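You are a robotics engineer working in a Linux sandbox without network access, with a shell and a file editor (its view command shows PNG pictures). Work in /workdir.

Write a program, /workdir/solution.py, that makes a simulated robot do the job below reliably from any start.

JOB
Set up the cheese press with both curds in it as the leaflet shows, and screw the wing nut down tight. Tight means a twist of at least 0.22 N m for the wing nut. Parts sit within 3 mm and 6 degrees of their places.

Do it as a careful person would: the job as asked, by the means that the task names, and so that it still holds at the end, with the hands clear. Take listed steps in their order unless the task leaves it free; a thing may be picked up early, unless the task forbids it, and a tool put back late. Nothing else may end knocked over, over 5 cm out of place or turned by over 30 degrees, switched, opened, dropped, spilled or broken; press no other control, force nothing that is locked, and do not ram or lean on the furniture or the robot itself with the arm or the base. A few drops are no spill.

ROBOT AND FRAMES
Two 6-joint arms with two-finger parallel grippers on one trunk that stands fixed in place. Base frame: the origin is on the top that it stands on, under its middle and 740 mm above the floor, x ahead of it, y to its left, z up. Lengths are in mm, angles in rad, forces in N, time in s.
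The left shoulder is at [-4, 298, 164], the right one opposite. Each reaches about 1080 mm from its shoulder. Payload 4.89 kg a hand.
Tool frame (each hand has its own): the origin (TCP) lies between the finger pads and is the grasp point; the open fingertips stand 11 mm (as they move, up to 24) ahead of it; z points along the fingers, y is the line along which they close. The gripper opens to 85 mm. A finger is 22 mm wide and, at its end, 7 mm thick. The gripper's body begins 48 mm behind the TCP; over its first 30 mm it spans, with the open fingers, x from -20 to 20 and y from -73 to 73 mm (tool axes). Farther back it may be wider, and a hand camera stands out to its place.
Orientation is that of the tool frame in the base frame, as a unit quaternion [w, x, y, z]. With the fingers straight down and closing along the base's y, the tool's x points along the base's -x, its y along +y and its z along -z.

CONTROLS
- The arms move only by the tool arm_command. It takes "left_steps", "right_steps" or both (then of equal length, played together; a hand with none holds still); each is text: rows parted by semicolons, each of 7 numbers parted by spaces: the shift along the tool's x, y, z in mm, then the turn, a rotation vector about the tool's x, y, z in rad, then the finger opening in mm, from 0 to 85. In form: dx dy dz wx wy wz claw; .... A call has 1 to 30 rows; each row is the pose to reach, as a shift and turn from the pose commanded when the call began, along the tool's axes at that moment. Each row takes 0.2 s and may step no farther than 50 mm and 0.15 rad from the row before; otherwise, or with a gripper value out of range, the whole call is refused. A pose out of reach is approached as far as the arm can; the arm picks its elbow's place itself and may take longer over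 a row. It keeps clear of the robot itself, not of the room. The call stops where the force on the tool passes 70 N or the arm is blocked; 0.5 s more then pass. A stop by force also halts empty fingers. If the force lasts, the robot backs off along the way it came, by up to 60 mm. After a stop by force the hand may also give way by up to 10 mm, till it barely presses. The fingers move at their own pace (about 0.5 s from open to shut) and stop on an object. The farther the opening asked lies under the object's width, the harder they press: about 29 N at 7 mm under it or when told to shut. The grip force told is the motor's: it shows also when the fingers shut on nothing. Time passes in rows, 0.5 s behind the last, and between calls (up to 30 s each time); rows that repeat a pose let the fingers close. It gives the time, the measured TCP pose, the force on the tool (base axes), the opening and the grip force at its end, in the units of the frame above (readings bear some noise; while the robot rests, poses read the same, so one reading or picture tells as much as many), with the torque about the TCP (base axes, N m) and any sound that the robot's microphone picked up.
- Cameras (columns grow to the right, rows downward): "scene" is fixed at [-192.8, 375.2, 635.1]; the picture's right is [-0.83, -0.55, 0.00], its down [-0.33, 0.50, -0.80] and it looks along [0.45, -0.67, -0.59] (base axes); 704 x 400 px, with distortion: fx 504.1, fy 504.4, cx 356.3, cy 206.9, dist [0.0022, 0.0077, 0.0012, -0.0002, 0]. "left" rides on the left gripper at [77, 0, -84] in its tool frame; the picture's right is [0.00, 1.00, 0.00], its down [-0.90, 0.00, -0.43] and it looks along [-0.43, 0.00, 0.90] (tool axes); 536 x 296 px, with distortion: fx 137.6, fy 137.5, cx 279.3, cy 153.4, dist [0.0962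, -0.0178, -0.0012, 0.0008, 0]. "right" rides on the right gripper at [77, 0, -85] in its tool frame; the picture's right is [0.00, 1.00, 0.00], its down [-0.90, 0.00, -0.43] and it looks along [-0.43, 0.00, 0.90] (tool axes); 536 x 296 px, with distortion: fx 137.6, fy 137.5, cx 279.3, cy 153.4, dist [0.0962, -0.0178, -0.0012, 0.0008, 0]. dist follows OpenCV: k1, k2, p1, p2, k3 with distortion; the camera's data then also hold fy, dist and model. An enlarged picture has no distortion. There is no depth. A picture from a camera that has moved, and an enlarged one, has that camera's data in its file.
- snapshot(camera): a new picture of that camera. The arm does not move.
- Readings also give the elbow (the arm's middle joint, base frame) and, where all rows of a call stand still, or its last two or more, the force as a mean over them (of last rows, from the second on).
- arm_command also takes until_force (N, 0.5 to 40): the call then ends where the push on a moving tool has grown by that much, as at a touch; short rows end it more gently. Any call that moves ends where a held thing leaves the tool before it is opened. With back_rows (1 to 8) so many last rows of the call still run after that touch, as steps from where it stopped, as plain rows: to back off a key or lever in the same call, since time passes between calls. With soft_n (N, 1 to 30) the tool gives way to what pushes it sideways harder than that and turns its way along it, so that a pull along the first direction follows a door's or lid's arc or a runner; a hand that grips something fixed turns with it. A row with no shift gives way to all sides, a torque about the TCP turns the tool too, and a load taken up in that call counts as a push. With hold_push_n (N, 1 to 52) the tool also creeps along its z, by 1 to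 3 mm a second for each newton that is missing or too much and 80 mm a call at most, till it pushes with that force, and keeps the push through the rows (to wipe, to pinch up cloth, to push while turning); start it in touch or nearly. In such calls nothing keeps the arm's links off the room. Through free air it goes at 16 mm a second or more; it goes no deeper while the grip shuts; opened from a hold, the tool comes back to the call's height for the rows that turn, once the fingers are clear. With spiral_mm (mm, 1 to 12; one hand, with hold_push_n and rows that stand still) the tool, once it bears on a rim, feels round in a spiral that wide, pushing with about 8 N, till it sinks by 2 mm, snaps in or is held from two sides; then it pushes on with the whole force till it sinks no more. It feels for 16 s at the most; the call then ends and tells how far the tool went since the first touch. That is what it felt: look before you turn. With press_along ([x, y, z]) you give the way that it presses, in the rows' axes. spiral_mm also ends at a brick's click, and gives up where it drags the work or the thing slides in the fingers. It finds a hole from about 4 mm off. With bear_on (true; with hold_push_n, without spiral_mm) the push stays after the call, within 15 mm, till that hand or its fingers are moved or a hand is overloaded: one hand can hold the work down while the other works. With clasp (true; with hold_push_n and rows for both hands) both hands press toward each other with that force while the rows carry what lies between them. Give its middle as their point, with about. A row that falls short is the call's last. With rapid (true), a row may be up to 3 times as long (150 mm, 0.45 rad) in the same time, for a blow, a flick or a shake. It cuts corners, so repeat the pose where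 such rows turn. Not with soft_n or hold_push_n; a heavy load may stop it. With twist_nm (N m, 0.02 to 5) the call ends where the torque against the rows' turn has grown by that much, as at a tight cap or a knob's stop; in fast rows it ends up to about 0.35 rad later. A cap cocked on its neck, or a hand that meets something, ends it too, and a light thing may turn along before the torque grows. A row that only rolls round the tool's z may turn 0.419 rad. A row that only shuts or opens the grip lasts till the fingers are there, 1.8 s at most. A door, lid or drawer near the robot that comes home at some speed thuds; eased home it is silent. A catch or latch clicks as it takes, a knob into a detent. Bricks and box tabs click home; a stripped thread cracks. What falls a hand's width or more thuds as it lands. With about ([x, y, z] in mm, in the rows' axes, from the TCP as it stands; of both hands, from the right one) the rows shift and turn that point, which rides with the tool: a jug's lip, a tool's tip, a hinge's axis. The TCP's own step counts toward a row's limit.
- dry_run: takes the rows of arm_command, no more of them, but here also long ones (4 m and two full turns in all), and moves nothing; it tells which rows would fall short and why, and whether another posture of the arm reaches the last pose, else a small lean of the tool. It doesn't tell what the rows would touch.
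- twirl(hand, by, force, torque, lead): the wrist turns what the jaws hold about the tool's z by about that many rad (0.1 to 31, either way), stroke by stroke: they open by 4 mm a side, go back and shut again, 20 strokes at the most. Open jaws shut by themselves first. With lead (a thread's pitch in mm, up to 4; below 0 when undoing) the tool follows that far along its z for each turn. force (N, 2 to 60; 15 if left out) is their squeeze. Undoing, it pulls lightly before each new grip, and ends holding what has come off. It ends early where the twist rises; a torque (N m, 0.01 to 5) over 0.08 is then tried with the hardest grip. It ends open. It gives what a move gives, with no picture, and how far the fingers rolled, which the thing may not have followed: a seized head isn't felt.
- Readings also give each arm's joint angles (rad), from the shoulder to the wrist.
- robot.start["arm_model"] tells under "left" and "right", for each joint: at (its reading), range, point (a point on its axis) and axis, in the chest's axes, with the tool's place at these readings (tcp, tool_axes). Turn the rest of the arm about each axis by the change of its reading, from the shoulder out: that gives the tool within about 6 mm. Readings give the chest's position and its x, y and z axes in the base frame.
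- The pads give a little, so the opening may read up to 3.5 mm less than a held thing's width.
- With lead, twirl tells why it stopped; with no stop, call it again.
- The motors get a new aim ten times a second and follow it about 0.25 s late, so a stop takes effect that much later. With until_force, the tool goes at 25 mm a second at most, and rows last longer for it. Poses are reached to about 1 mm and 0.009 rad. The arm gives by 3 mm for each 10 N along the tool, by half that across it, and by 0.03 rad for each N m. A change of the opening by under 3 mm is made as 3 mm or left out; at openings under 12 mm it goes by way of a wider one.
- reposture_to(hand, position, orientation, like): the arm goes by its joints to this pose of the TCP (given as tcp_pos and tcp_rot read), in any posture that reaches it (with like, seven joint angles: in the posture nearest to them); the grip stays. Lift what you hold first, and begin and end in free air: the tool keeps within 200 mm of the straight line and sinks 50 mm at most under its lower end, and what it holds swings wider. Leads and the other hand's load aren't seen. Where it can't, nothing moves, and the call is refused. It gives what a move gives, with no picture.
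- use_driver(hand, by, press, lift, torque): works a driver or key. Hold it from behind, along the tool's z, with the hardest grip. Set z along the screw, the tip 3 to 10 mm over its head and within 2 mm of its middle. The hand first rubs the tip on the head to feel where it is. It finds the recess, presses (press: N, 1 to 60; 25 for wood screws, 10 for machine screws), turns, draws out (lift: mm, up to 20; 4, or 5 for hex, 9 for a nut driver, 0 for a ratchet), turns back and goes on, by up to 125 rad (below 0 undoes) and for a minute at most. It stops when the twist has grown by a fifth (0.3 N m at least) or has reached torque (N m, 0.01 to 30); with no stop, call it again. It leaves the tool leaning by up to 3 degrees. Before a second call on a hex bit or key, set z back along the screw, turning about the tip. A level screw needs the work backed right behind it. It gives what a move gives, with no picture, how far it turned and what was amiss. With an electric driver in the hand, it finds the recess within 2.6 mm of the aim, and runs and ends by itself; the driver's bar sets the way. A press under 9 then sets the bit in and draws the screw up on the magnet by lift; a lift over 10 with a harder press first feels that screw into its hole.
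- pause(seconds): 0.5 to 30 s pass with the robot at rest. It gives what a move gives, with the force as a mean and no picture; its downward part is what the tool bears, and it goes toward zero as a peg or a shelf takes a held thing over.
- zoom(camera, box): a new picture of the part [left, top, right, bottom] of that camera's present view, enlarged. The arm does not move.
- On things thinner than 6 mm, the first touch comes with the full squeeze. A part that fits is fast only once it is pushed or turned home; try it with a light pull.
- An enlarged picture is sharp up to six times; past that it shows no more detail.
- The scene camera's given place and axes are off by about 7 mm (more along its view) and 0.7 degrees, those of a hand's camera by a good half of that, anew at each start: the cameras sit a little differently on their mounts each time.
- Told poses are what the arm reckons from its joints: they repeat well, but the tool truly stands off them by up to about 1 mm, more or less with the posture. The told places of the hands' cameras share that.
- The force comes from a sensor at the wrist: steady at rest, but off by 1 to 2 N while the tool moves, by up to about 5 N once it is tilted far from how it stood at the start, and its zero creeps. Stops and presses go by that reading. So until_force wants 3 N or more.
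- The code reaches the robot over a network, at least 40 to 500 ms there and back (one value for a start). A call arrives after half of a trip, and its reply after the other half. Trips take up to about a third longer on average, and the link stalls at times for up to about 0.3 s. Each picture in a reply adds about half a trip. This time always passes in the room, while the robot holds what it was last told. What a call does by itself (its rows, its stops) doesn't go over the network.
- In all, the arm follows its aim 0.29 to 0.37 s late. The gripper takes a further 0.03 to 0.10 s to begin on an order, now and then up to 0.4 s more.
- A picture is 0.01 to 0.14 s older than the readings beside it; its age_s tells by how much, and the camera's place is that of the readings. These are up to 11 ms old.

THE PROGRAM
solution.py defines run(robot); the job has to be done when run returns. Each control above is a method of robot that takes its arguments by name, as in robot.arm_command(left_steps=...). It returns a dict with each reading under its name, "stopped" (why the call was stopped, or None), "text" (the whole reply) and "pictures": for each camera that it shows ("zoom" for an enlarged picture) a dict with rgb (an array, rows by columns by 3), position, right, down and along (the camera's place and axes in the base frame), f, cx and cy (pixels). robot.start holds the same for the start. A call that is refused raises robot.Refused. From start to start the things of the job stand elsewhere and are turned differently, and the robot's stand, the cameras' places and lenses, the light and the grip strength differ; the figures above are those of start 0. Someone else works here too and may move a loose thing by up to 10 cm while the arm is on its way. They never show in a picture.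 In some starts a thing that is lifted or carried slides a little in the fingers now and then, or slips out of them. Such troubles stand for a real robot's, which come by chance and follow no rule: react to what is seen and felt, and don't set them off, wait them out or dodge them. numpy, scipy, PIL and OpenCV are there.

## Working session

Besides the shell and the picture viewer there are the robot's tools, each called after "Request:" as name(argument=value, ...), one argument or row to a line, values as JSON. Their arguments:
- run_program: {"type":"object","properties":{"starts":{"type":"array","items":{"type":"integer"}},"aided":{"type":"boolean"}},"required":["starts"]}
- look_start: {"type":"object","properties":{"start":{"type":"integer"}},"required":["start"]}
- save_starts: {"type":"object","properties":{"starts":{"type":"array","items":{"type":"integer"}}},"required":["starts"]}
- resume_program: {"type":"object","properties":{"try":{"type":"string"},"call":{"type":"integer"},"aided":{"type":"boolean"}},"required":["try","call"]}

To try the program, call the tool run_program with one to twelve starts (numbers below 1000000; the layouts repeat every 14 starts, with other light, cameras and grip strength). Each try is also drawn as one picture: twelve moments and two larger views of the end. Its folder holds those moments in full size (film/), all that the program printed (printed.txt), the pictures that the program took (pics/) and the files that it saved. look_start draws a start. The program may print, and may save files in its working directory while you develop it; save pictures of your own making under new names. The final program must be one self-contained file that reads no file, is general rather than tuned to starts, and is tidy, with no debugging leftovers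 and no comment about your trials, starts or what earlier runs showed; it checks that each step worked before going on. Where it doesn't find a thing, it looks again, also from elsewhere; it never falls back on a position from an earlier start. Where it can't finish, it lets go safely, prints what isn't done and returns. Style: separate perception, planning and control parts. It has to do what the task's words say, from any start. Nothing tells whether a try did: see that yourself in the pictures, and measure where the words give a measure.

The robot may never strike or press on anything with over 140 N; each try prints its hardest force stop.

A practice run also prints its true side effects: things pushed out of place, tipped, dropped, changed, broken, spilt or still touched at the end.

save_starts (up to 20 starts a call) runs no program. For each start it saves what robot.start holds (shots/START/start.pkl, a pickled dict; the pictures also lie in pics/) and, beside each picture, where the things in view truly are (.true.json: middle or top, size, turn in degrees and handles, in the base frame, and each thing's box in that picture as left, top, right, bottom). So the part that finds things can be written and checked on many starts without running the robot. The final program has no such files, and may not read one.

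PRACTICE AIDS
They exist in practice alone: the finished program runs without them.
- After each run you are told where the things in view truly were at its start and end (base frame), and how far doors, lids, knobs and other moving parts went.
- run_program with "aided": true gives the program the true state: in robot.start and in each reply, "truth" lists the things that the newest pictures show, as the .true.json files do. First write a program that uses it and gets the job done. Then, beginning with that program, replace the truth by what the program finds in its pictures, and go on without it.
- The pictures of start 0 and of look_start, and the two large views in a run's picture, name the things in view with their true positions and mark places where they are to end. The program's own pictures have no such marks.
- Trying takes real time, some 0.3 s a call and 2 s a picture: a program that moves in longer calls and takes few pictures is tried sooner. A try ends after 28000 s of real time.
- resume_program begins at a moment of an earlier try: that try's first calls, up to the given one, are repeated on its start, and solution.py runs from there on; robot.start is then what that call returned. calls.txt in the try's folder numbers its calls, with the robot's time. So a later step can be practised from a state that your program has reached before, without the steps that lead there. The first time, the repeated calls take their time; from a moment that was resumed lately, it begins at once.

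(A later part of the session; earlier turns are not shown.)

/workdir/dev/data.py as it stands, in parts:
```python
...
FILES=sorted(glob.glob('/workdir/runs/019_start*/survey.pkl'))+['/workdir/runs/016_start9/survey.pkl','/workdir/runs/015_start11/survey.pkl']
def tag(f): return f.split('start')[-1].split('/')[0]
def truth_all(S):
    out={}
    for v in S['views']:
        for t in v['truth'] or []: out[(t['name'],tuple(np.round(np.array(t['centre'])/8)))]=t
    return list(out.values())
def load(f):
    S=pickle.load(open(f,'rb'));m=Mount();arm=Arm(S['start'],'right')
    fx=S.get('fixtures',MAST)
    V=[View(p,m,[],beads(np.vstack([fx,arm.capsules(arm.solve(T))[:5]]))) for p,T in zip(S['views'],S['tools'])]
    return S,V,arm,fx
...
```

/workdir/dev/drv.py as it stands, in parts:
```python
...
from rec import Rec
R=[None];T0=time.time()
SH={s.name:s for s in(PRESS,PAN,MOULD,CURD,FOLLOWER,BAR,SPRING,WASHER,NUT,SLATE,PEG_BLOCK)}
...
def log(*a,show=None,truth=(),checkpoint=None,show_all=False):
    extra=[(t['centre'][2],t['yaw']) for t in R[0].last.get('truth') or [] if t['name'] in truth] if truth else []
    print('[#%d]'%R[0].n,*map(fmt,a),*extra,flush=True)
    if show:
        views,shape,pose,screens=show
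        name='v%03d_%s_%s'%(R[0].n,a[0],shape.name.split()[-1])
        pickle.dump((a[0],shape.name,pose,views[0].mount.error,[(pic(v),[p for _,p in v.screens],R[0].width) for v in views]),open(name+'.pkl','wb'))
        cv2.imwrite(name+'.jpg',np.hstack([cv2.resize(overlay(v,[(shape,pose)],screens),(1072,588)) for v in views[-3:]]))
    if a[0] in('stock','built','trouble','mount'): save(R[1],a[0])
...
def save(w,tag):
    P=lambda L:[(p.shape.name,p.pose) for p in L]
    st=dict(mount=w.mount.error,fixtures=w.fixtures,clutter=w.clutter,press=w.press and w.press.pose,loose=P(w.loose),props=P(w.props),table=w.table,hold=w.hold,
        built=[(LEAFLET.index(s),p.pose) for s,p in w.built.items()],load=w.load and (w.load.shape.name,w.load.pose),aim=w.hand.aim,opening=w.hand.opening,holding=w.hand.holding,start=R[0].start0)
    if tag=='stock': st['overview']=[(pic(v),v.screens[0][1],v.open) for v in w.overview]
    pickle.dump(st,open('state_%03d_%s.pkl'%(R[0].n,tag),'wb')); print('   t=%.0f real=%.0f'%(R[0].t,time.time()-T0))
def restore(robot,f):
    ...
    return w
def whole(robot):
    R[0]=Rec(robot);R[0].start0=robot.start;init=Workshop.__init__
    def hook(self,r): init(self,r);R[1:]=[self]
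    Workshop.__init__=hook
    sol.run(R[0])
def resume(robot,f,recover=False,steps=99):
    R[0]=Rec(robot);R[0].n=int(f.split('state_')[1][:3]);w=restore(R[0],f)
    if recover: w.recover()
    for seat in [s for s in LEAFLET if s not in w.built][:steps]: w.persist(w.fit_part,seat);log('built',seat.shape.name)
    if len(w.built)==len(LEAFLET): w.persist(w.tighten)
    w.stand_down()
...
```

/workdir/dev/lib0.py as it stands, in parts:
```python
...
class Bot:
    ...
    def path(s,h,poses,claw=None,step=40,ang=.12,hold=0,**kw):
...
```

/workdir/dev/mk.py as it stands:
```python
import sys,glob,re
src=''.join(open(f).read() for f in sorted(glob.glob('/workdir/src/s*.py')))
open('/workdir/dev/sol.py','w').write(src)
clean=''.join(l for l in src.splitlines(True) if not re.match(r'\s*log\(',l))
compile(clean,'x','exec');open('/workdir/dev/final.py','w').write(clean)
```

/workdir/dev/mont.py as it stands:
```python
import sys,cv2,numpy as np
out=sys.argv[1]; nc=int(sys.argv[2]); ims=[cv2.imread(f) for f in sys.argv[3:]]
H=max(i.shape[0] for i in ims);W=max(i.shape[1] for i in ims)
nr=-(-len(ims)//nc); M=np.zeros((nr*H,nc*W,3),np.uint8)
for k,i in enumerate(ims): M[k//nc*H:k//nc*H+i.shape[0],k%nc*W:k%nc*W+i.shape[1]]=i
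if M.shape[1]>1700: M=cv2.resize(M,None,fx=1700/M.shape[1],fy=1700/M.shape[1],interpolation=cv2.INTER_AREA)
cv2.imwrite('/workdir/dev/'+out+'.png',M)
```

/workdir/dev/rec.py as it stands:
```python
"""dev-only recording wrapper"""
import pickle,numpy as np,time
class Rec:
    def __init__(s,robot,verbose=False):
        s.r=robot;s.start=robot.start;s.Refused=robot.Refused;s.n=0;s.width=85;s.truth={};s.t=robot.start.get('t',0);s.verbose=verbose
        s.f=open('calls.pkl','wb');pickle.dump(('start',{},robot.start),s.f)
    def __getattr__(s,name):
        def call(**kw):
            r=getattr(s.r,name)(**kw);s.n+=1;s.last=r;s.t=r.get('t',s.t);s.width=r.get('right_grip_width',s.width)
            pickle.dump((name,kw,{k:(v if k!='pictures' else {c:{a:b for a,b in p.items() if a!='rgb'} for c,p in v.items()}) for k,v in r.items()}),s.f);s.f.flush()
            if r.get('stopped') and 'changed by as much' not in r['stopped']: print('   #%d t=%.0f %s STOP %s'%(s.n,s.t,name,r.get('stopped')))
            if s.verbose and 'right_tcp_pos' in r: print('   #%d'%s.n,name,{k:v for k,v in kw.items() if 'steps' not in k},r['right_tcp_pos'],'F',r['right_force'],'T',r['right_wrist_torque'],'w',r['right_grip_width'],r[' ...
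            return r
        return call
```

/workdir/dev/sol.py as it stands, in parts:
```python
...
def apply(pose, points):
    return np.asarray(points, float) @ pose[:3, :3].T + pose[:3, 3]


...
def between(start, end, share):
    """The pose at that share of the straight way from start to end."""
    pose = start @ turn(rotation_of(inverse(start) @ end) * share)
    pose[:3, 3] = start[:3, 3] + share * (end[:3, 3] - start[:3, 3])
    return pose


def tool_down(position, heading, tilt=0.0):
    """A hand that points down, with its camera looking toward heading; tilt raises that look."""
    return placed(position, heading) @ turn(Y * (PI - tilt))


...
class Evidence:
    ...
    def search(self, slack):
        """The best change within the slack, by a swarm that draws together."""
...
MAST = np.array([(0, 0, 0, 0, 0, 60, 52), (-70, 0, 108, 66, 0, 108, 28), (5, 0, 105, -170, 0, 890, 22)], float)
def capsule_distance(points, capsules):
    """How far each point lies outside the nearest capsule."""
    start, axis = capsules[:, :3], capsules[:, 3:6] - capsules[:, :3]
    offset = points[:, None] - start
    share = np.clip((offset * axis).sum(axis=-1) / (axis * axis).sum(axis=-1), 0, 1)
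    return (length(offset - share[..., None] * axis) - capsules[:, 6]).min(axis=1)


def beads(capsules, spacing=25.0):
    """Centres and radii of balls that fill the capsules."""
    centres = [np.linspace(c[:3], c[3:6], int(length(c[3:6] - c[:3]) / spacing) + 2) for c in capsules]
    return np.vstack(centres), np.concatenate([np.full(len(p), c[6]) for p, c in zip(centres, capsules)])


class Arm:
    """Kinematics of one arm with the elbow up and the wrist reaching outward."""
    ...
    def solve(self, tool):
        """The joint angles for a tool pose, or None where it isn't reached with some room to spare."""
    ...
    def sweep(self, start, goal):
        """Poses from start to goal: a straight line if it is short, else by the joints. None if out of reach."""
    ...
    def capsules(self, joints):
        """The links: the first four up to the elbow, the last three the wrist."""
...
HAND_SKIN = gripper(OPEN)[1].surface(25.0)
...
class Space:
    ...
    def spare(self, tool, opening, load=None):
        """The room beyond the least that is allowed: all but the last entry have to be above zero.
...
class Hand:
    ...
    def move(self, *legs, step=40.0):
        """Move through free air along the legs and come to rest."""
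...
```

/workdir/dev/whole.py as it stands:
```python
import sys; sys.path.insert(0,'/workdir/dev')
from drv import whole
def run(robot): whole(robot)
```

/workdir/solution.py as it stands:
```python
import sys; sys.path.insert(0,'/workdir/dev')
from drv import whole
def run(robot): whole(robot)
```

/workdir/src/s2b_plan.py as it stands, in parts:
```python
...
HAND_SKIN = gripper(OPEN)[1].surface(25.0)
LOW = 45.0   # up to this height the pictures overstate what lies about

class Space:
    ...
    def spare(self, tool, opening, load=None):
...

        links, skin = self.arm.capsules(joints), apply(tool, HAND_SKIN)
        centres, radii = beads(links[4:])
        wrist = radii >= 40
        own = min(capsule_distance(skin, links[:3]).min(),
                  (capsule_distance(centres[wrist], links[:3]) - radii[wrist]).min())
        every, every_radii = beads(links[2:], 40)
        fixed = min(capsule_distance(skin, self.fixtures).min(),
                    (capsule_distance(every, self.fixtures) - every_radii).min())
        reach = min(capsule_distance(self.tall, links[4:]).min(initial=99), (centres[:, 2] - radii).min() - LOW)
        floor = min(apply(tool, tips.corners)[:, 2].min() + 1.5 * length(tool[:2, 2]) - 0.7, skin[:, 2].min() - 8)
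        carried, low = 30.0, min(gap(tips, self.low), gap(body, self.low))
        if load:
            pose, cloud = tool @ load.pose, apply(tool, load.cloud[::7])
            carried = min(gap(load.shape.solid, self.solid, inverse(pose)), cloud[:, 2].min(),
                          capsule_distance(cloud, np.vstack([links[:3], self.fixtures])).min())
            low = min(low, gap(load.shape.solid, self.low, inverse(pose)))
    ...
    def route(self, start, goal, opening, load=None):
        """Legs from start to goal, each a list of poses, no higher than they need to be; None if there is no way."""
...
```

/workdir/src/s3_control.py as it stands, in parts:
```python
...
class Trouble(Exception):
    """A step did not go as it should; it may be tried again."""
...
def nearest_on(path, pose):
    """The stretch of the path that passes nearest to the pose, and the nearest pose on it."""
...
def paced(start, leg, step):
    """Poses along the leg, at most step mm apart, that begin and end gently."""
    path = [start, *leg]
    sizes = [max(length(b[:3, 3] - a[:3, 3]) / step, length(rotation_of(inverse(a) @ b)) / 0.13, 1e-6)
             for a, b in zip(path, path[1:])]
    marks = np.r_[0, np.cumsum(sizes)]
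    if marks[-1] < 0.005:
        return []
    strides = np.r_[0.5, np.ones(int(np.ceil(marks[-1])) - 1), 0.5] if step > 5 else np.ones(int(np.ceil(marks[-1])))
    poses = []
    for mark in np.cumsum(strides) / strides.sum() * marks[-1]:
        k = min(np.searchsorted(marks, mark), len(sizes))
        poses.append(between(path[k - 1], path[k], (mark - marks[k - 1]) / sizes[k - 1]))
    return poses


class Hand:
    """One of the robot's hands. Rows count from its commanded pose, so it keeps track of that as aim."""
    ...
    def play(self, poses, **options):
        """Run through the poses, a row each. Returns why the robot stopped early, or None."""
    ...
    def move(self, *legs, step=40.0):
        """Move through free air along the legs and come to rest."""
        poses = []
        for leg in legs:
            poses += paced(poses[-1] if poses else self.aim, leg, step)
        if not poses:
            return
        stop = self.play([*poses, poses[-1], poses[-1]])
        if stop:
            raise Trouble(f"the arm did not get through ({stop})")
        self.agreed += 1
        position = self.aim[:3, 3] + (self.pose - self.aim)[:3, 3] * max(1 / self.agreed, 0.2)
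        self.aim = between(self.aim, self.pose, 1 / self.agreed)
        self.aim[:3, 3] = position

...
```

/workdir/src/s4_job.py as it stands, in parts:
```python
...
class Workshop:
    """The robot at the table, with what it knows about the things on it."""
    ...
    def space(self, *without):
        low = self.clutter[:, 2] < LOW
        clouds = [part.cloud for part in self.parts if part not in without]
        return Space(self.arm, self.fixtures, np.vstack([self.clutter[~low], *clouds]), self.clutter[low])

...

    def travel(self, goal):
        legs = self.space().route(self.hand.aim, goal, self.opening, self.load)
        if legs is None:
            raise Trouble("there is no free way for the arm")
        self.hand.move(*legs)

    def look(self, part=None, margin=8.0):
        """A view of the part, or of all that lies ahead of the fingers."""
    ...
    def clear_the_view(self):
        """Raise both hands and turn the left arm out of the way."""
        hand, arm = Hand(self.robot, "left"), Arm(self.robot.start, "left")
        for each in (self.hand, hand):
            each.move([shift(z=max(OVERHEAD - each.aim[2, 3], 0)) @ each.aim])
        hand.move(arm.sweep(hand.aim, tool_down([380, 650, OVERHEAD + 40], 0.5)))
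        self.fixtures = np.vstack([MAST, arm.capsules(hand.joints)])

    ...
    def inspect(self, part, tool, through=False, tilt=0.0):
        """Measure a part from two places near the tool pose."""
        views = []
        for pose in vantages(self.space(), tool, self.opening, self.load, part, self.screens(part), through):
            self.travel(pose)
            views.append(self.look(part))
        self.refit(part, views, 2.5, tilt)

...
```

View /workdir/dev/scenes1.png

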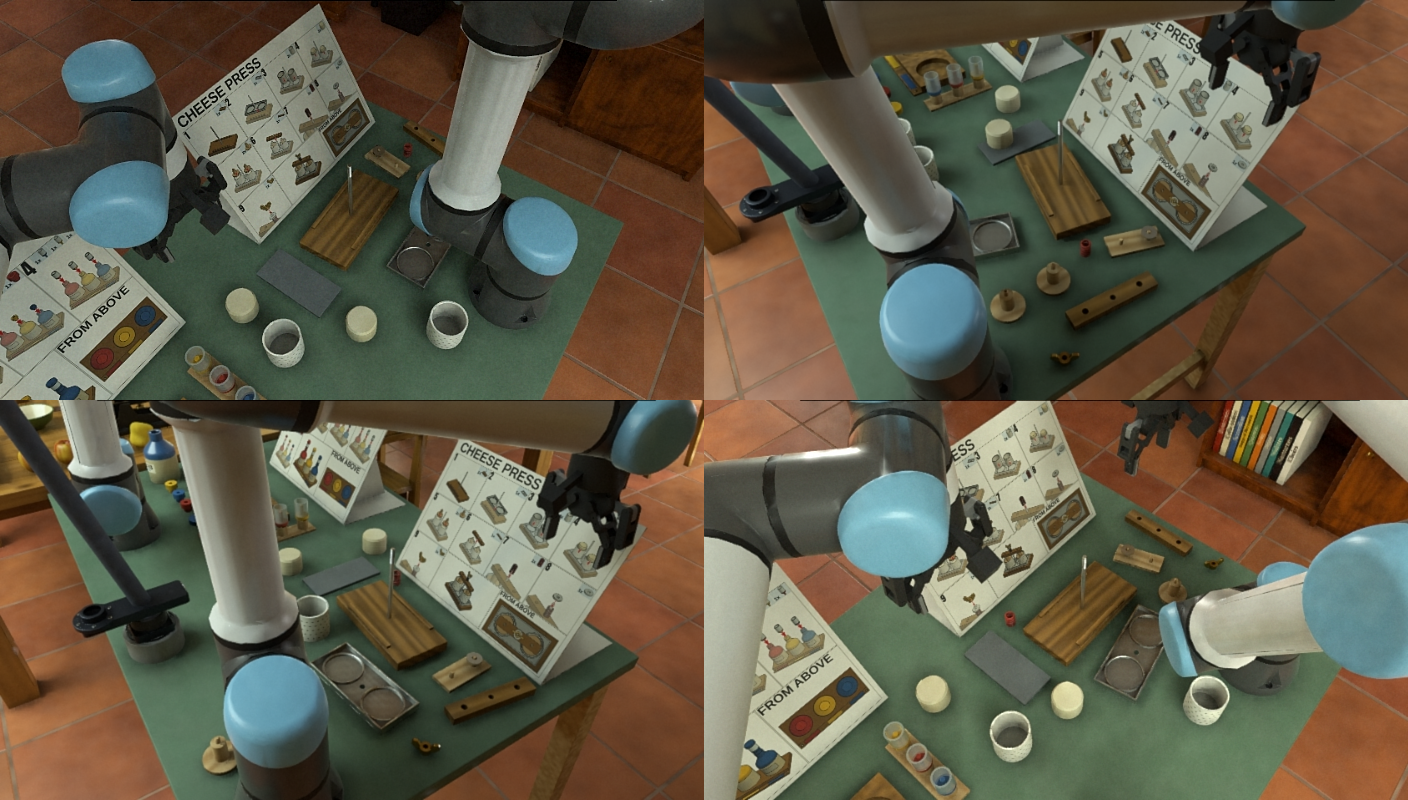

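```bash
cd /workdir/dev && cat > w2.py <<'EOF'
from drv import *
st=pickle.load(open('../runs/020_start9/state_092_built.pkl','rb'))['start']
arm=Arm(st,'left')
print(arm.limits.round(2))
for pos in ([380,650,420],[100,780,480],[60,790,500],[0,780,500],[0,780,560],[-40,760,540]):
    j=arm.solve(tool_down(pos,1.5)); c=arm.capsules(j)
    print(pos,j.round(2)); print(c[:5].round())
import glob
for f in sorted(glob.glob('../shots/*/start.pkl')):
    s=pickle.load(open(f,'rb')); print(f,s['left_tcp_pos'],s['left_joint angles'],s['right_tcp_pos'])
EOF
python3 w2.py
```

```text
[[-2.97  2.97]
 [-1.66  1.95]
 [ 0.03  2.86]
 [-1.15  4.76]
 [-2.97  2.97]
 [-3.05  3.05]]
[380, 650, 420] [-0.97 -0.26  1.61  1.34  1.57  0.53]
[[ 60. 420.  14.  60. 420. 184.  62.]
 [ 91. 398. 164. 190. 331. 164.  60.]
 [174. 342. 164. 111. 250. 574.  50.]
 [ 19. 313. 574. 119. 245. 574.  55.]
 [  3. 324. 574. 219. 639. 662.  38.]]
[100, 780, 480] [-1.84 -0.3   1.47  1.17  1.57 -0.34]
[[ 60. 420.  14.  60. 420. 184.  62.]
 [ 97. 430. 164. 212. 462. 164.  60.]
 [193. 456. 164. 226. 336. 570.  50.]
 [119. 307. 570. 235. 339. 570.  55.]
 [100. 302. 570.   4. 650. 722.  38.]]
[60, 790, 500] [-1.94 -0.26  1.39  1.13  1.57 -0.44]
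[[ 60. 420.  14.  60. 420. 184.  62.]
 [ 96. 434. 164. 207. 477. 164.  60.]
 [189. 470. 164. 228. 368. 575.  50.]
 [125. 328. 575. 237. 371. 575.  55.]
 [106. 321. 575. -22. 651. 742.  38.]]
[0, 780, 500] [-2.11 -0.27  1.4   1.13  1.57 -0.61]
[[ 60. 420.  14.  60. 420. 184.  62.]
 [ 93. 439. 164. 196. 501. 164.  60.]
 [178. 491. 164. 237. 393. 573.  50.]
 [142. 336. 573. 245. 398. 573.  55.]
 [125. 326. 573. -57. 629. 742.  38.]]
[0, 780, 560] [-2.11 -0.2   1.17  0.97  1.57 -0.61]
[[ 60. 420.  14.  60. 420. 184.  62.]
 [ 93. 439. 164. 196. 501. 164.  60.]
 [178. 491. 164. 222. 419. 581.  50.]
 [126. 362. 581. 229. 424. 581.  55.]
 [109. 352. 581. -57. 629. 802.  38.]]
[-40, 760, 540] [-2.24 -0.25  1.27  1.02  1.57 -0.74]
[[ 60. 420.  14.  60. 420. 184.  62.]
 [ 90. 444. 164. 184. 518. 164.  60.]
 [168. 506. 164. 233. 424. 576.  50.]
 [147. 355. 576. 240. 430. 576.  55.]
 [131. 342. 576. -77. 603. 782.  38.]]
../shots/0/start.pkl [561.5, 6.3, 332.8] [0.482, 0.346, 0.0, 1.197, 1.545, 1.571, 0.483] [343.4, -724.8, 293.4]
../shots/1/start.pkl [556.3, 73.8, 337.0] [0.386, 0.232, 0.0, 1.335, 1.567, 1.571, 0.386] [343.3, -716.3, 296.3]
../shots/10/start.pkl [475.1, -6.9, 299.1] [0.572, 0.213, 0.0, 1.456, 1.67, 1.571, 0.572] [213.6, -913.4, 261.6]
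../shots/11/start.pkl [559.6, 43.8, 252.0] [0.429, 0.3, 0.0, 1.464, 1.766, 1.571, 0.429] [610.0, -464.1, 354.5]
../shots/12/start.pkl [548.2, 120.2, 263.7] [0.314, 0.171, 0.0, 1.599, 1.77, 1.571, 0.314] [511.0, -306.6, 316.9]
../shots/13/start.pkl [554.0, 87.5, 320.9] [0.365, 0.209, 0.0, 1.405, 1.614, 1.571, 0.365] [633.2, -451.6, 306.2]
../shots/2/start.pkl [465.1, 95.7, 353.3] [0.414, 0.021, 0.0, 1.534, 1.555, 1.571, 0.414] [585.7, -529.5, 302.0]
../shots/3/start.pkl [558.2, 48.7, 312.9] [0.422, 0.274, 0.0, 1.342, 1.616, 1.571, 0.422] [549.2, -401.5, 278.4]
../shots/4/start.pkl [466.2, -91.1, 273.4] [0.693, 0.36, 0.0, 1.33, 1.689, 1.571, 0.695] [206.9, -924.5, 284.0]
../shots/5/start.pkl [638.8, 102.4, 253.5] [0.297, 0.386, 0.0, 1.346, 1.731, 1.571, 0.297] [511.4, -429.7, 332.4]
../shots/6/start.pkl [535.8, 166.5, 336.3] [0.239, 0.072, 0.0, 1.524, 1.595, 1.571, 0.237] [547.5, -426.1, 258.4]
../shots/7/start.pkl [387.4, -30.5, 352.7] [0.7, 0.113, 0.0, 1.435, 1.55, 1.571, 0.7] [379.6, -461.7, 279.2]
../shots/8/start.pkl [535.6, 167.0, 269.2] [0.237, 0.087, 0.0, 1.679, 1.766, 1.571, 0.237] [544.3, -362.4, 251.2]
../shots/9/start.pkl [560.2, 30.4, 344.1] [0.449, 0.305, 0.0, 1.222, 1.529, 1.571, 0.449] [505.6, -474.6, 341.8]
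```

```bash
cd /workdir/dev && cat > w3.py <<'EOF'
import pickle,glob,json,numpy as np
from data import *
for f in FILES:
    try:
        d=load(f)
    except Exception as e: print(f,e);continue
    break
print(open('data.py').read())
for s in range(14):
    seen={}
    for f in glob.glob(f'../shots/{s}/pics/*.true.json'):
        T=json.load(open(f))
        T=T if isinstance(T,list) else T.get('things',T)
        for t in T:
            c=t.get('centre') or t.get('top')
            if c and np.hypot(c[0]-60,c[1]-420)<330: seen[(t['name'],tuple(c))]=t['size']
    print(s,seen)
EOF
python3 w3.py
```

```text
from viz import *
FILES=sorted(glob.glob('/workdir/runs/019_start*/survey.pkl'))+['/workdir/runs/016_start9/survey.pkl','/workdir/runs/015_start11/survey.pkl']
def tag(f): return f.split('start')[-1].split('/')[0]
def truth_all(S):
    out={}
    for v in S['views']:
        for t in v['truth'] or []: out[(t['name'],tuple(np.round(np.array(t['centre'])/8)))]=t
    return list(out.values())
def load(f):
    S=pickle.load(open(f,'rb'));m=Mount();arm=Arm(S['start'],'right')
    fx=S.get('fixtures',MAST)
    V=[View(p,m,[],beads(np.vstack([fx,arm.capsules(arm.solve(T))[:5]]))) for p,T in zip(S['views'],S['tools'])]
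    return S,V,arm,fx
N2=dict(NAMES);N2['peg block']=PEG_BLOCK;N2['curd slate']=SLATE

0 {}
1 {}
2 {('airlock', (313.0, 215.0, 43.0)): [32.0, 32.0, 70.0]}
3 {}
4 {}
5 {}
6 {('airlock', (313.0, 215.0, 43.0)): [32.0, 32.0, 70.0]}
7 {}
8 {}
9 {}
10 {}
11 {('cheese mould', (210.0, 130.0, 31.0)): [65.0, 65.0, 62.0]}
12 {('curd', (141.0, 136.0, 21.0)): [55.0, 55.0, 42.0]}
13 {}
```

```bash
cd /workdir/dev && cat > w3.py <<'EOF'
from data import *
for f in FILES:
    S=pickle.load(open(f,'rb'))
    print(int(tag(f))%14,[(t['name'],[round(c) for c in t['centre']],round(t['size'][2])) for t in truth_all(S) if np.hypot(t['centre'][0]-60,t['centre'][1]-420)<420 and t['size'][2]>50 and 'mould' not in t['name'] and 'airlock' not in t['name']])
EOF
python3 w3.py; python3 mont.py a 2 ../shots/4/pics/*left.png ../shots/7/pics/*left.png ../shots/4/pics/*scene.png ../shots/10/pics/*scene.png; ls ../runs/019_start32 ../runs/019_start32/film
```

```text
0 []
1 []
2 [('stoneware flagon', [343, 672, 68], 135)]
3 [('stoneware flagon', [343, 672, 68], 135)]
4 [('stoneware flagon', [343, 472, 68], 135), ('stoneware flagon', [458, 472, 68], 135)]
5 [('stoneware flagon', [343, 672, 68], 135), ('stoneware flagon', [228, 672, 68], 135)]
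6 [('stoneware flagon', [343, 672, 68], 135), ('stoneware flagon', [228, 672, 68], 135)]
7 []
8 [('stoneware flagon', [343, 672, 68], 135)]
10 [('stoneware flagon', [343, 622, 68], 135)]
12 [('stoneware flagon', [343, 672, 68], 135), ('stoneware flagon', [228, 672, 68], 135)]
13 [('stoneware flagon', [228, 672, 68], 135)]
9 [('stoneware flagon', [343, 672, 68], 135)]
11 [('stoneware flagon', [343, 672, 68], 135), ('stoneware flagon', [228, 672, 68], 135)]
../runs/019_start32:
calls.pkl
calls.txt
film
film.png
pics
printed.txt
solution.py
survey.pkl

../runs/019_start32/film:
00_0s.png
01_10s.png
02_15s.png
03_15s.png
04_21s.png
05_28s.png
06_35s.png
07_40s.png
08_46s.png
09_46s.png
10_51s.png
11_55s.png
```

View /workdir/runs/019_start32/film.png

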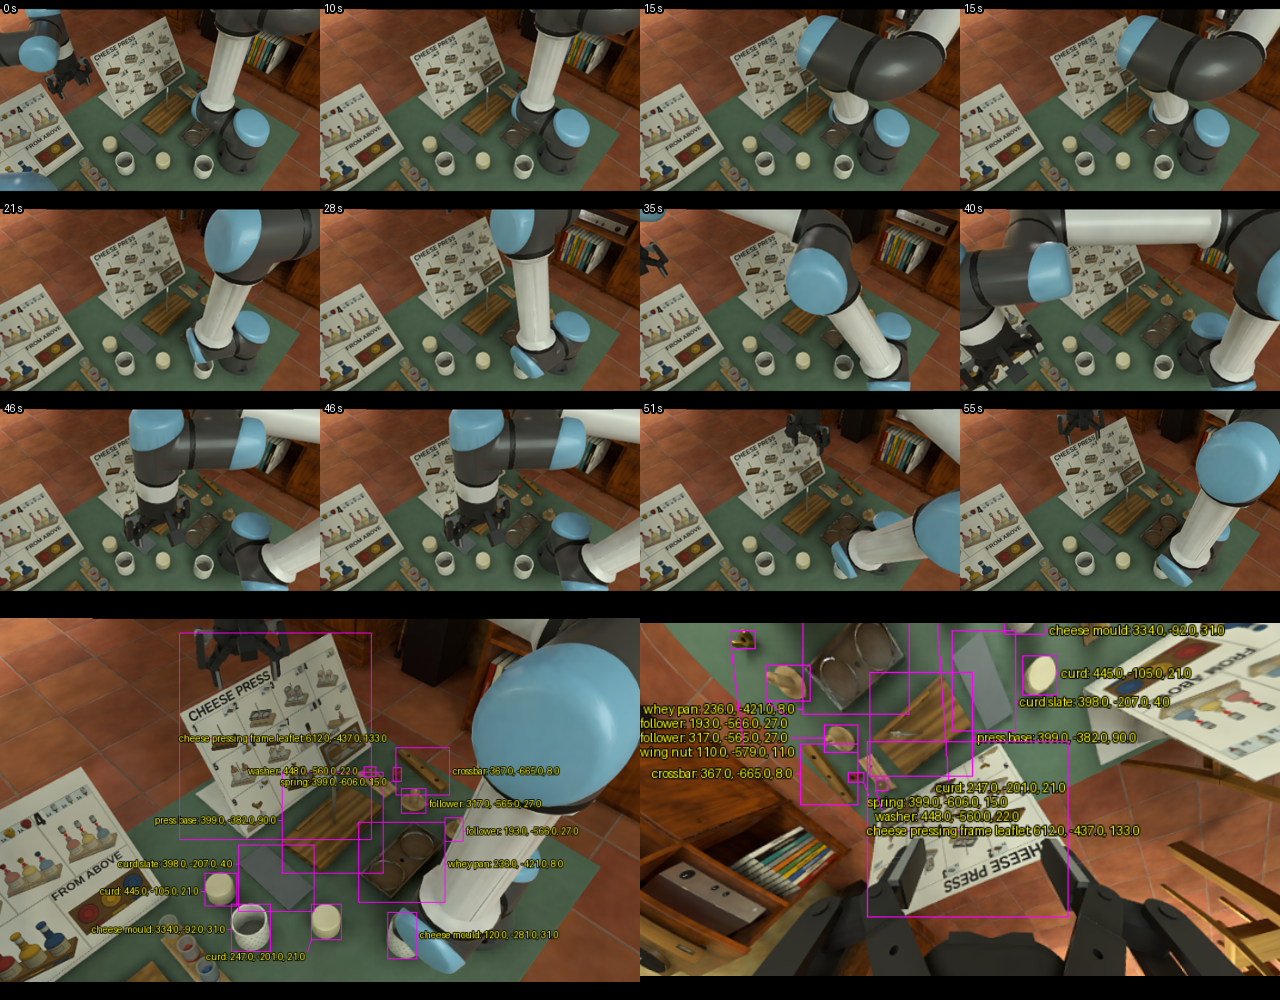

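```bash
cd /workdir/dev && cat > w2.py <<'EOF'
from drv import *
st=pickle.load(open('../runs/020_start9/state_092_built.pkl','rb'))['start']
arm=Arm(st,'left')
for pos in ([380,650,420],[470,780,560],[500,820,480],[500,820,560],[520,850,520]):
    j=arm.solve(tool_down(pos,0.5)); c=arm.capsules(j)
    print(pos,j.round(2)); print(c[1:5].round())
EOF
python3 w2.py
cat > dry.py <<'EOF'
import sys; sys.path.insert(0,'/workdir/dev')
from drv import *
import re
def run(robot):
    w=Workshop(robot);w.clear_the_view()
    hand,arm=w.hand,w.arm
    hand.move(arm.sweep(hand.aim,tool_down([330,-150,380],0)))
    for name,a,b in [('front',[260,0],[40,0]),('right',[150,-170],[0,-40]),('leftfront',[230,100],[40,60]),('left',[200,100],[130,330])]:
      for z in (55,130,230,330):
        for h in (0,90,-90,-170):
            s=tool_down([*a,z],np.radians(h));e=tool_down([*b,z],np.radians(h))
            if arm.solve(s) is None: continue
            rows=[tool_down([*a,380],np.radians(h/2)),tool_down([*a,380],np.radians(h))]+[between(s,e,k/27) for k in range(28)]
            r=robot.dry_run(**hand.rows(rows))
            m=re.search(r'row (\d+): ([^;]*); short by ([\d.]+)',r['text'])
            if not m: print(name,z,h,'none',r['text'][:100].replace('\n',' '));continue
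            k=int(m.group(1))-1;T=rows[k];j=arm.solve(T)
            if j is None: print(name,z,h,m.groups(),'unsolved');continue
            L=arm.capsules(j);ce,ra=beads(L[2:],10);skin=apply(T,HAND_SKIN)
            f=lambda F:(round(capsule_distance(skin,F).min()),round((capsule_distance(ce,F)-ra).min()))
            print(name,z,h,m.groups(),T[:3,3].round(),'mast',[f(MAST[i:i+1]) for i in range(3)],'left',f(w.fixtures[3:]),'own',round(w.space().spare(T,85)[4]))
EOF
cd /workdir && sed -i 's/tool_down(\[380, 650, OVERHEAD + 40\], 0.5)/tool_down([500, 820, OVERHEAD + 120], 0.5)/' src/s4_job.py && python3 dev/mk.py && cp dev/dry.py solution.py
```

```text
[380, 650, 420] [-0.97 -0.26  1.61  1.34  1.57 -0.47]
[[ 91. 398. 164. 190. 331. 164.  60.]
 [174. 342. 164. 111. 250. 574.  50.]
 [ 19. 313. 574. 119. 245. 574.  55.]
 [  3. 324. 574. 219. 639. 662.  38.]]
[470, 780, 560] [-0.97  0.26  0.69  0.95  1.57 -0.47]
[[ 91. 398. 164. 190. 330. 164.  60.]
 [174. 342. 164. 236. 432. 574.  50.]
 [145. 495. 574. 243. 427. 574.  55.]
 [128. 506. 574. 309. 769. 802.  38.]]
[500, 820, 480] [-0.97  0.28  0.9   1.18  1.57 -0.47]
[[ 91. 398. 164. 190. 330. 164.  60.]
 [174. 341. 164. 240. 438. 572.  50.]
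 [149. 501. 572. 248. 433. 572.  55.]
 [133. 512. 572. 339. 810. 722.  38.]]
[500, 820, 560] [-0.97  0.44  0.43  0.87  1.57 -0.47]
[[ 91. 398. 164. 190. 330. 164.  60.]
 [174. 341. 164. 276. 490. 549.  50.]
 [185. 553. 549. 284. 484. 549.  55.]
 [168. 564. 549. 339. 810. 802.  38.]]
[520, 850, 520] [-0.97  0.46  0.52  0.98  1.57 -0.47]
[[ 91. 398. 164. 190. 330. 164.  60.]
 [174. 341. 164. 281. 497. 544.  50.]
 [190. 560. 544. 289. 492. 544.  55.]
 [173. 572. 544. 359. 840. 762.  38.]]
```

Request:
run_program(
  starts=[4],
  aided=true,
)

```text
start 4: the program ran to its end; ended at 24 s after 68 calls; force stops 0; side effects: none; picture: runs/021_start4/film.png
truly, at the start (base frame, mm): press base middle [399.0, -382.0, 90.0], turned -86.0 degrees; whey pan middle [235.0, -421.0, 8.0], turned -89.0 degrees; cheese mould middle [120.0, -281.0, 31.0], turned -58.0 degrees; curd middle [247.0, -201.0, 21.0], turned -117.0 degrees; follower middle [193.0, -566.0, 27.0], turned -95.0 degrees; cheese mould middle [334.0, -92.0, 31.0], turned -92.0 degrees; curd middle [445.0, -105.0, 21.0], turned 88.0 degrees; follower middle [317.0, -565.0, 27.0], turned 11.0 degrees; crossbar middle [367.0, -665.0, 8.0], turned -11.0 degrees; spring middle [398.0, -606.0, 15.0], turned 41.0 degrees; washer middle [448.0, -561.0, 22.0], turned -96.0 degrees; wing nut middle [110.0, -579.0, 11.0], turned -91.0 degrees; airlock middle [423.0, 15.0, 43.0], turned -90.0 degrees; airlock middle [368.0, 15.0, 43.0], turned -90.0 degrees; airlock middle [313.0, 15.0, 43.0], turned -90.0 degrees; curd slate middle [398.0, -207.0, 4.0], turned -90.0 degrees
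truly, at the end (base frame, mm): press base middle [399.0, -382.0, 90.0], turned -86.0 degrees; whey pan middle [235.0, -421.0, 8.0], turned -89.0 degrees; cheese mould middle [120.0, -281.0, 31.0], turned -58.0 degrees; curd middle [247.0, -201.0, 21.0], turned -117.0 degrees; follower middle [193.0, -566.0, 27.0], turned -95.0 degrees; cheese mould middle [334.0, -92.0, 31.0], turned -92.0 degrees; curd middle [445.0, -105.0, 21.0], turned 88.0 degrees; follower middle [317.0, -565.0, 27.0], turned 11.0 degrees; crossbar middle [367.0, -665.0, 8.0], turned -11.0 degrees; spring middle [398.0, -606.0, 15.0], turned 41.0 degrees; washer middle [448.0, -561.0, 22.0], turned -96.0 degrees; wing nut middle [110.0, -579.0, 11.0], turned -91.0 degrees; airlock middle [313.0, 15.0, 43.0], turned -90.0 degrees; airlock middle [368.0, 15.0, 43.0], turned -90.0 degrees; airlock middle [423.0, 15.0, 43.0], turned -90.0 degrees; curd slate middle [398.0, -207.0, 4.0], turned -90.0 degrees
none every row is in reach
leftfront 330 90 none every row is in reach
leftfront 330 -90 none every row is in reach
leftfront 330 -170 ('2', 'joint 6 at its end (1 is at the shoulder)', '2.0') [230. 100. 380.] mast [(364, 264), (313, 273), (232, 213)] left (175, 239) own 259
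left 55 0 ('15', 'the arm would meet the other arm', '11.0') [169. 202.  55.] mast [(150, 195), (126, 155), (171, 119)] left (-5, 41) own 256
left 55 90 ('16', 'the arm would meet the other arm', '6.0') [166. 211.  55.] mast [(146, 197), (110, 158), (159, 114)] left (0, 34) own 257
left 55 -90 ('11', 'the arm would meet the other arm', '7.0') [179. 168.  55.] mast [(136, 189), (118, 144), (157, 119)] left (1, 71) own 248
left 55 -170 ('2', 'joint 6 at its end (1 is at the shoulder)', '1.0') [200. 100. 380.] mast [(348, 270), (300, 278), (204, 188)] left (174, 241) own 259
left 130 0 ('14', 'the arm would meet the other arm', '9.0') [171. 194. 130.] mast [(171, 258), (133, 219), (172, 139)] left (3, 87) own 258
left 130 90 ('17', 'the arm would meet the other arm', '9.0') [164. 219. 130.] mast [(188, 263), (147, 226), (175, 135)] left (11, 63) own 260
left 130 -90 ('12', 'the arm would meet the other arm', '7.0') [177. 177. 130.] mast [(166, 251), (147, 212), (171, 135)] left (10, 102) own 256
left 130 -170 ('2', 'joint 6 at its end (1 is at the shoulder)', '1.0') [200. 100. 380.] mast [(348, 270), (300, 278), (204, 188)] left (174, 241) own 259
left 230 0 ('17', 'the arm would meet the other arm', '9.0') [164. 219. 230.] mast [(239, 287), (201, 289), (201, 160)] left (23, 91) own 259
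left 230 90 ('22', 'the arm would meet the other arm', '8.0') [151. 262. 230.] mast [(274, 287), (239, 285), (210, 130)] left (13, 57) own 259
left 230 -90 ('21', 'the arm would meet the other arm', '6.0') [153. 253. 230.] mast [(271, 287), (255, 287), (236, 136)] left (-16, 63) own 259
left 230 -170 ('2', 'joint 6 at its end (1 is at the shoulder)', '1.0') [200. 100. 380.] mast [(348, 270), (300, 278), (204, 188)] left (174, 241) own 259
left 330 0 none every row is in reach
left 330 90 ('29', 'the arm would meet the other arm', '3.0') [133. 321. 330.] mast [(378, 276), (350, 269), (257, 83)] left (4, 49) own 259
left 330 -90 ('29', 'the arm would meet the other arm', '3.0') [133. 321. 330.] mast [(381, 276), (367, 269), (292, 83)] left (4, 49) own 259
left 330 -170 ('2', 'joint 6 at its end (1 is at the shoulder)', '1.0') [200. 100. 380.] mast [(348, 270), (300, 278), (204, 188)] left (174, 241) own 259
```

```bash
cd /workdir && grep -v "joint 6\|none" runs/021_start4/printed.txt | head -34 | cut -c1-190; grep none runs/021_start4/printed.txt | cut -c1-22 | tr '\n' ';'
```

```text
front 55 0 ('23', "the arm would meet the robot's body", '5.0') [97.  0. 55.] mast [(25, 95), (-17, 48), (-20, 53)] left (207, 247) own 154
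front 55 90 ('23', "the arm would meet the robot's body", '9.0') [97.  0. 55.] mast [(-15, 95), (-27, 48), (-3, 53)] left (220, 247) own 154
front 55 -90 ('23', "the arm would meet the robot's body", '9.0') [97.  0. 55.] mast [(-15, 95), (-27, 48), (-3, 53)] left (179, 247) own 154
front 130 0 ('25', "the arm would meet the robot's body", '3.0') [ 81.   0. 130.] mast [(73, 156), (37, 120), (-20, 53)] left (212, 271) own 179
front 130 90 ('26', "the arm would meet the robot's body", '4.0') [ 73.   0. 130.] mast [(46, 154), (21, 119), (-15, 45)] left (232, 274) own 179
front 130 -90 ('26', "the arm would meet the robot's body", '4.0') [ 73.   0. 130.] mast [(46, 154), (21, 119), (-15, 45)] left (192, 274) own 179
front 230 0 ('28', "the arm would meet the robot's body", '4.0') [ 56.   0. 230.] mast [(154, 248), (127, 219), (-22, 51)] left (240, 322) own 217
front 230 90 ('29', "the arm would meet the robot's body", '5.0') [ 48.   0. 230.] mast [(145, 246), (121, 219), (-17, 43)] left (272, 325) own 217
front 230 -90 ('29', "the arm would meet the robot's body", '5.0') [ 48.   0. 230.] mast [(145, 246), (121, 219), (-17, 43)] left (238, 325) own 217
right 55 0 ('22', "the arm would meet the robot's body", '10.0') [ 44. -79.  55.] mast [(-11, 92), (-22, 69), (-2, 39)] left (298, 337) own 96
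right 55 90 ('26', "the arm would meet the robot's body", '6.0') [ 22. -59.  55.] mast [(2, 80), (1, 59), (-18, 11)] left (302, 327) own 111
right 55 -90 ('26', "the arm would meet the robot's body", '6.0') [ 22. -59.  55.] mast [(2, 80), (1, 59), (-17, 11)] left (263, 327) own 111
right 130 0 ('27', "the arm would meet the robot's body", '8.0') [ 17. -54. 130.] mast [(45, 150), (21, 127), (-14, 14)] left (287, 341) own 148
right 130 90 ('29', "the arm would meet the robot's body", '4.0') [  6. -45. 130.] mast [(56, 147), (30, 124), (-18, -1)] left (299, 337) own 155
right 130 -90 ('30', "the arm would meet the robot's body", '5.0') [  0. -40. 130.] mast [(57, 146), (27, 123), (-15, -8)] left (261, 336) own 158
leftfront 55 0 ('28', "the arm would meet the robot's body", '9.0') [54. 63. 55.] mast [(-7, 88), (-23, 60), (8, 8)] left (166, 204) own 194
leftfront 55 90 ('28', "the arm would meet the robot's body", '5.0') [54. 63. 55.] mast [(1, 88), (1, 60), (13, 8)] left (178, 204) own 194
leftfront 55 -90 ('28', "the arm would meet the robot's body", '5.0') [54. 63. 55.] mast [(1, 88), (1, 60), (14, 8)] left (141, 204) own 194
left 55 0 ('15', 'the arm would meet the other arm', '11.0') [169. 202.  55.] mast [(150, 195), (126, 155), (171, 119)] left (-5, 41) own 256
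left 55 90 ('16', 'the arm would meet the other arm', '6.0') [166. 211.  55.] mast [(146, 197), (110, 158), (159, 114)] left (0, 34) own 257
left 55 -90 ('11', 'the arm would meet the other arm', '7.0') [179. 168.  55.] mast [(136, 189), (118, 144), (157, 119)] left (1, 71) own 248
left 130 0 ('14', 'the arm would meet the other arm', '9.0') [171. 194. 130.] mast [(171, 258), (133, 219), (172, 139)] left (3, 87) own 258
left 130 90 ('17', 'the arm would meet the other arm', '9.0') [164. 219. 130.] mast [(188, 263), (147, 226), (175, 135)] left (11, 63) own 260
left 130 -90 ('12', 'the arm would meet the other arm', '7.0') [177. 177. 130.] mast [(166, 251), (147, 212), (171, 135)] left (10, 102) own 256
left 230 0 ('17', 'the arm would meet the other arm', '9.0') [164. 219. 230.] mast [(239, 287), (201, 289), (201, 160)] left (23, 91) own 259
left 230 90 ('22', 'the arm would meet the other arm', '8.0') [151. 262. 230.] mast [(274, 287), (239, 285), (210, 130)] left (13, 57) own 259
left 230 -90 ('21', 'the arm would meet the other arm', '6.0') [153. 253. 230.] mast [(271, 287), (255, 287), (236, 136)] left (-16, 63) own 259
left 330 90 ('29', 'the arm would meet the other arm', '3.0') [133. 321. 330.] mast [(378, 276), (350, 269), (257, 83)] left (4, 49) own 259
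left 330 -90 ('29', 'the arm would meet the other arm', '3.0') [133. 321. 330.] mast [(381, 276), (367, 269), (292, 83)] left (4, 49) own 259
front 330 0 none every;front 330 90 none ever;front 330 -90 none eve;right 230 0 none every;right 230 90 none ever;right 230 -90 none eve;right 330 0 none every;right 330 90 none ever;right 330 -90 none eve;leftfront 130 0 none e;leftfront 130 90 none ;leftfront 130 -90 none;leftfront 230 0 none e;leftfront 230 90 none ;leftfront 230 -90 none;leftfront 330 0 none e;leftfront 330 90 none ;leftfront 330 -90 none;left 330 0 none every ;
```

```bash
cd /workdir && python3 - <<'EOF'
import re
def sub(f,a,b):
    s=open(f).read(); assert s.count(a)==1,(f,a,s.count(a)); open(f,'w').write(s.replace(a,b))
open('dev/ed.py','w').write('''def sub(f,a,b):
    f='/workdir/src/'+[x for x in __import__('os').listdir('/workdir/src') if x.startswith(f)][0]
    s=open(f).read(); assert s.count(a)==1,(f,a,s.count(a)); open(f,'w').write(s.replace(a,b))
''')
sub('src/s4_job.py','''        self.fixtures = np.vstack([MAST, arm.capsules(hand.joints)])''','''        self.fixtures = np.vstack([MAST, arm.capsules(hand.joints) + [0, 0, 0, 0, 0, 0, ARM_BERTH]])''')
sub('src/s2b_plan.py','''LOW = 45.0   # up''','''ARM_BERTH = 22.0   # the robot keeps its arms this much farther from each other than from the mast
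LOW = 45.0   # up''')
sub('src/s2b_plan.py','''(capsule_distance(every, self.fixtures) - every_radii).min())''','''(capsule_distance(every, self.fixtures) - every_radii).min() - 15)''')
sub('src/s4_job.py','''    def travel(self, goal):
        legs = self.space().route(self.hand.aim, goal, self.opening, self.load)
        if legs is None:
            raise Trouble("there is no free way for the arm")
        self.hand.move(*legs)
''','''    def travel(self, goal, via=None):
        """Go to the goal, by way of via if there is no direct route."""
        legs = self.space().route(self.hand.aim, goal, self.opening, self.load)
        if legs is not None:
            self.hand.move(*legs)
        elif via is not None:
            self.travel(via)
            self.travel(goal)
        else:
            raise Trouble("there is no free way for the arm")
''')
sub('src/s4_job.py','''            self.travel(pose)
            views.append(self.look(part))''','''            self.travel(pose, tool)
            views.append(self.look(part))''')
sub('src/s3_control.py','''        poses = []
        for leg in legs:
            poses += paced(poses[-1] if poses else self.aim, leg, step)
        if not poses:
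            return
        stop = self.play([*poses, poses[-1], poses[-1]])
        if stop:
            raise''','''        path = [self.aim]
        for leg in legs:
            path += paced(path[-1], leg, step)
        if len(path) == 1:
            return
        stop = self.play([*path[1:], path[-1], path[-1]])
        if stop:
            row, _ = nearest_on(path, self.pose)
            self.play(paced(self.aim, path[row::-1][:3], 15.0))
            raise''')
sub('src/s3_control.py','''"""Move through free air along the legs and come to rest."""''','''"""Move through free air along the legs and come to rest. If the arm is held up, it goes back a little."""''')
sub('dev/drv.py','''    print('[#%d]'%R[0].n,*map(fmt,a),*extra,flush=True)''','''    print('[#%d]'%R[0].n,*map(fmt,a),*extra,flush=True,file=LOG[0])
    if a[0] in('trouble','tight','aside','slid','no grip'): print('[#%d]'%R[0].n,*map(fmt,a))''')
sub('dev/drv.py','''R=[None];''','''LOG=[sys.stdout];R=[None];''')
sub('dev/drv.py','''print('   t=%.0f real=%.0f'%(R[0].t,time.time()-T0))''','''print('   t=%.0f real=%.0f'%(R[0].t,time.time()-T0),file=LOG[0])''')
sub('dev/drv.py','''def whole(robot):
''','''def whole(robot):
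    LOG[0]=open('log.txt','w')
''')
sub('dev/drv.py','''steps=99):
''','''steps=99):
    LOG[0]=open('log.txt','w')
''')
EOF
python3 dev/mk.py && cp dev/whole.py solution.py
```

```text
(no output)
```

Request:
run_program(
  starts=[9,2],
  aided=true,
)

```text
start 9: the program ran to its end; ended at 922 s after 424 calls; force stops 0; side effects: none; picture: runs/022_start9/film.png
truly, at the start (base frame, mm): press base middle [367.0, -182.0, 90.0], turned -95.0 degrees; whey pan middle [230.0, -200.0, 8.0], turned -92.0 degrees; cheese mould middle [143.0, 61.0, 31.0], turned 161.0 degrees; curd middle [415.0, 109.0, 21.0], turned 141.0 degrees; follower middle [209.0, -366.0, 27.0], turned 158.0 degrees; cheese mould middle [268.0, 84.0, 31.0], turned -83.0 degrees; curd middle [247.0, -32.0, 21.0], turned 67.0 degrees; follower middle [319.0, -381.0, 27.0], turned -79.0 degrees; crossbar middle [346.0, -463.0, 8.0], turned 173.0 degrees; spring middle [153.0, -234.0, 15.0], turned 13.0 degrees; washer middle [448.0, -362.0, 22.0], turned -95.0 degrees; wing nut middle [480.0, -476.0, 11.0], turned 8.0 degrees; peg block middle [422.0, -360.0, 13.0], turned -5.0 degrees; cheese pressing frame leaflet middle [612.0, -237.0, 133.0], turned -90.0 degrees; airlock middle [423.0, 215.0, 43.0], turned -90.0 degrees; curd slate middle [398.0, -7.0, 4.0], turned -90.0 degrees
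truly, at the end (base frame, mm): press base middle [366.0, -182.0, 90.0], turned -95.0 degrees; whey pan middle [365.0, -181.0, 32.0], turned -95.0 degrees; cheese mould middle [361.0, -234.0, 59.0], turned -85.0 degrees; curd middle [361.0, -236.0, 51.0], turned 15.0 degrees; follower middle [362.0, -234.0, 99.0], turned 48.0 degrees; cheese mould middle [371.0, -129.0, 58.0], turned -88.0 degrees; follower middle [370.0, -128.0, 99.0], turned -10.0 degrees; crossbar middle [366.0, -181.0, 124.0], turned -95.0 degrees; spring middle [367.0, -181.0, 147.0], turned -49.0 degrees; washer middle [367.0, -182.0, 164.0], turned -52.0 degrees; wing nut middle [366.0, -182.0, 177.0], turned -22.0 degrees; peg block middle [422.0, -360.0, 13.0], turned -5.0 degrees; cheese pressing frame leaflet middle [612.0, -237.0, 133.0], turned -90.0 degrees; curd slate middle [398.0, -7.0, 4.0], turned -90.0 degrees
   #381 t=860 arm_command STOP stopped in row 25 (right hand): the torque grew by the amount asked; the commanded pose is now the measured one
   #387 t=874 arm_command STOP stopped in row 6 (right hand): the torque grew by the amount asked; the commanded pose is now the measured one
[#423] tight 0.39 [ 364.89 -182.07  164.78]
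The press is set up and the wing nut is tight.

start 2: the program ran to its end; ended at 1107 s after 466 calls; force stops 0; side effects: none; picture: runs/022_start2/film.png
truly, at the start (base frame, mm): press base middle [387.0, -189.0, 90.0], turned -106.0 degrees; whey pan middle [127.0, -206.0, 8.0], turned 69.0 degrees; cheese mould middle [139.0, 99.0, 31.0], turned -142.0 degrees; curd middle [360.0, 90.0, 21.0], turned -12.0 degrees; cheese mould middle [251.0, 35.0, 31.0], turned 47.0 degrees; curd middle [509.0, 93.0, 21.0], turned -140.0 degrees; follower middle [293.0, -358.0, 27.0], turned -90.0 degrees; crossbar middle [337.0, -443.0, 8.0], turned 15.0 degrees; spring middle [467.0, -418.0, 15.0], turned 7.0 degrees; washer middle [444.0, -361.0, 22.0], turned -96.0 degrees; wing nut middle [227.0, -263.0, 11.0], turned 86.0 degrees; airlock middle [423.0, 215.0, 43.0], turned -90.0 degrees; airlock middle [368.0, 215.0, 43.0], turned -90.0 degrees; airlock middle [313.0, 215.0, 43.0], turned -90.0 degrees; cheese pressing frame leaflet middle [604.0, -239.0, 133.0], turned -89.0 degrees; curd slate middle [398.0, -7.0, 4.0], turned -90.0 degrees
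truly, at the end (base frame, mm): press base middle [384.0, -188.0, 90.0], turned -119.0 degrees; whey pan middle [383.0, -188.0, 32.0], turned 61.0 degrees; cheese mould middle [357.0, -234.0, 58.0], turned 54.0 degrees; curd middle [408.0, -142.0, 51.0], turned -26.0 degrees; follower middle [357.0, -234.0, 99.0], turned -60.0 degrees; cheese mould middle [408.0, -142.0, 59.0], turned 19.0 degrees; curd middle [356.0, -235.0, 51.0], turned 100.0 degrees; follower middle [407.0, -142.0, 99.0], turned 17.0 degrees; crossbar middle [383.0, -188.0, 124.0], turned 62.0 degrees; spring middle [383.0, -189.0, 147.0], turned 6.0 degrees; washer middle [383.0, -188.0, 164.0], turned -82.0 degrees; wing nut middle [384.0, -188.0, 177.0], turned -55.0 degrees; cheese pressing frame leaflet middle [604.0, -239.0, 133.0], turned -89.0 degrees; curd slate middle [398.0, -7.0, 4.0], turned -90.0 degrees; peg block middle [418.0, -358.0, 13.0], turned -6.0 degrees; airlock middle [423.0, 215.0, 43.0], turned -90.0 degrees
[#200] slid [-3.46  0.12  3.94] [-0.06 -0.72  0.  ]
[#310] aside [ 240. -200.    0.]
   #412 t=1015 arm_command STOP stopped in row 24 (right hand): the torque grew by the amount asked; the commanded pose is now the measured one
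   #418 t=1028 arm_command STOP stopped in row 3 (right hand): the torque grew by the amount asked; the commanded pose is now the measured one
[#465] tight 0.67 [ 383.45 -187.39  165.75]
The press is set up and the wing nut is tight.
```

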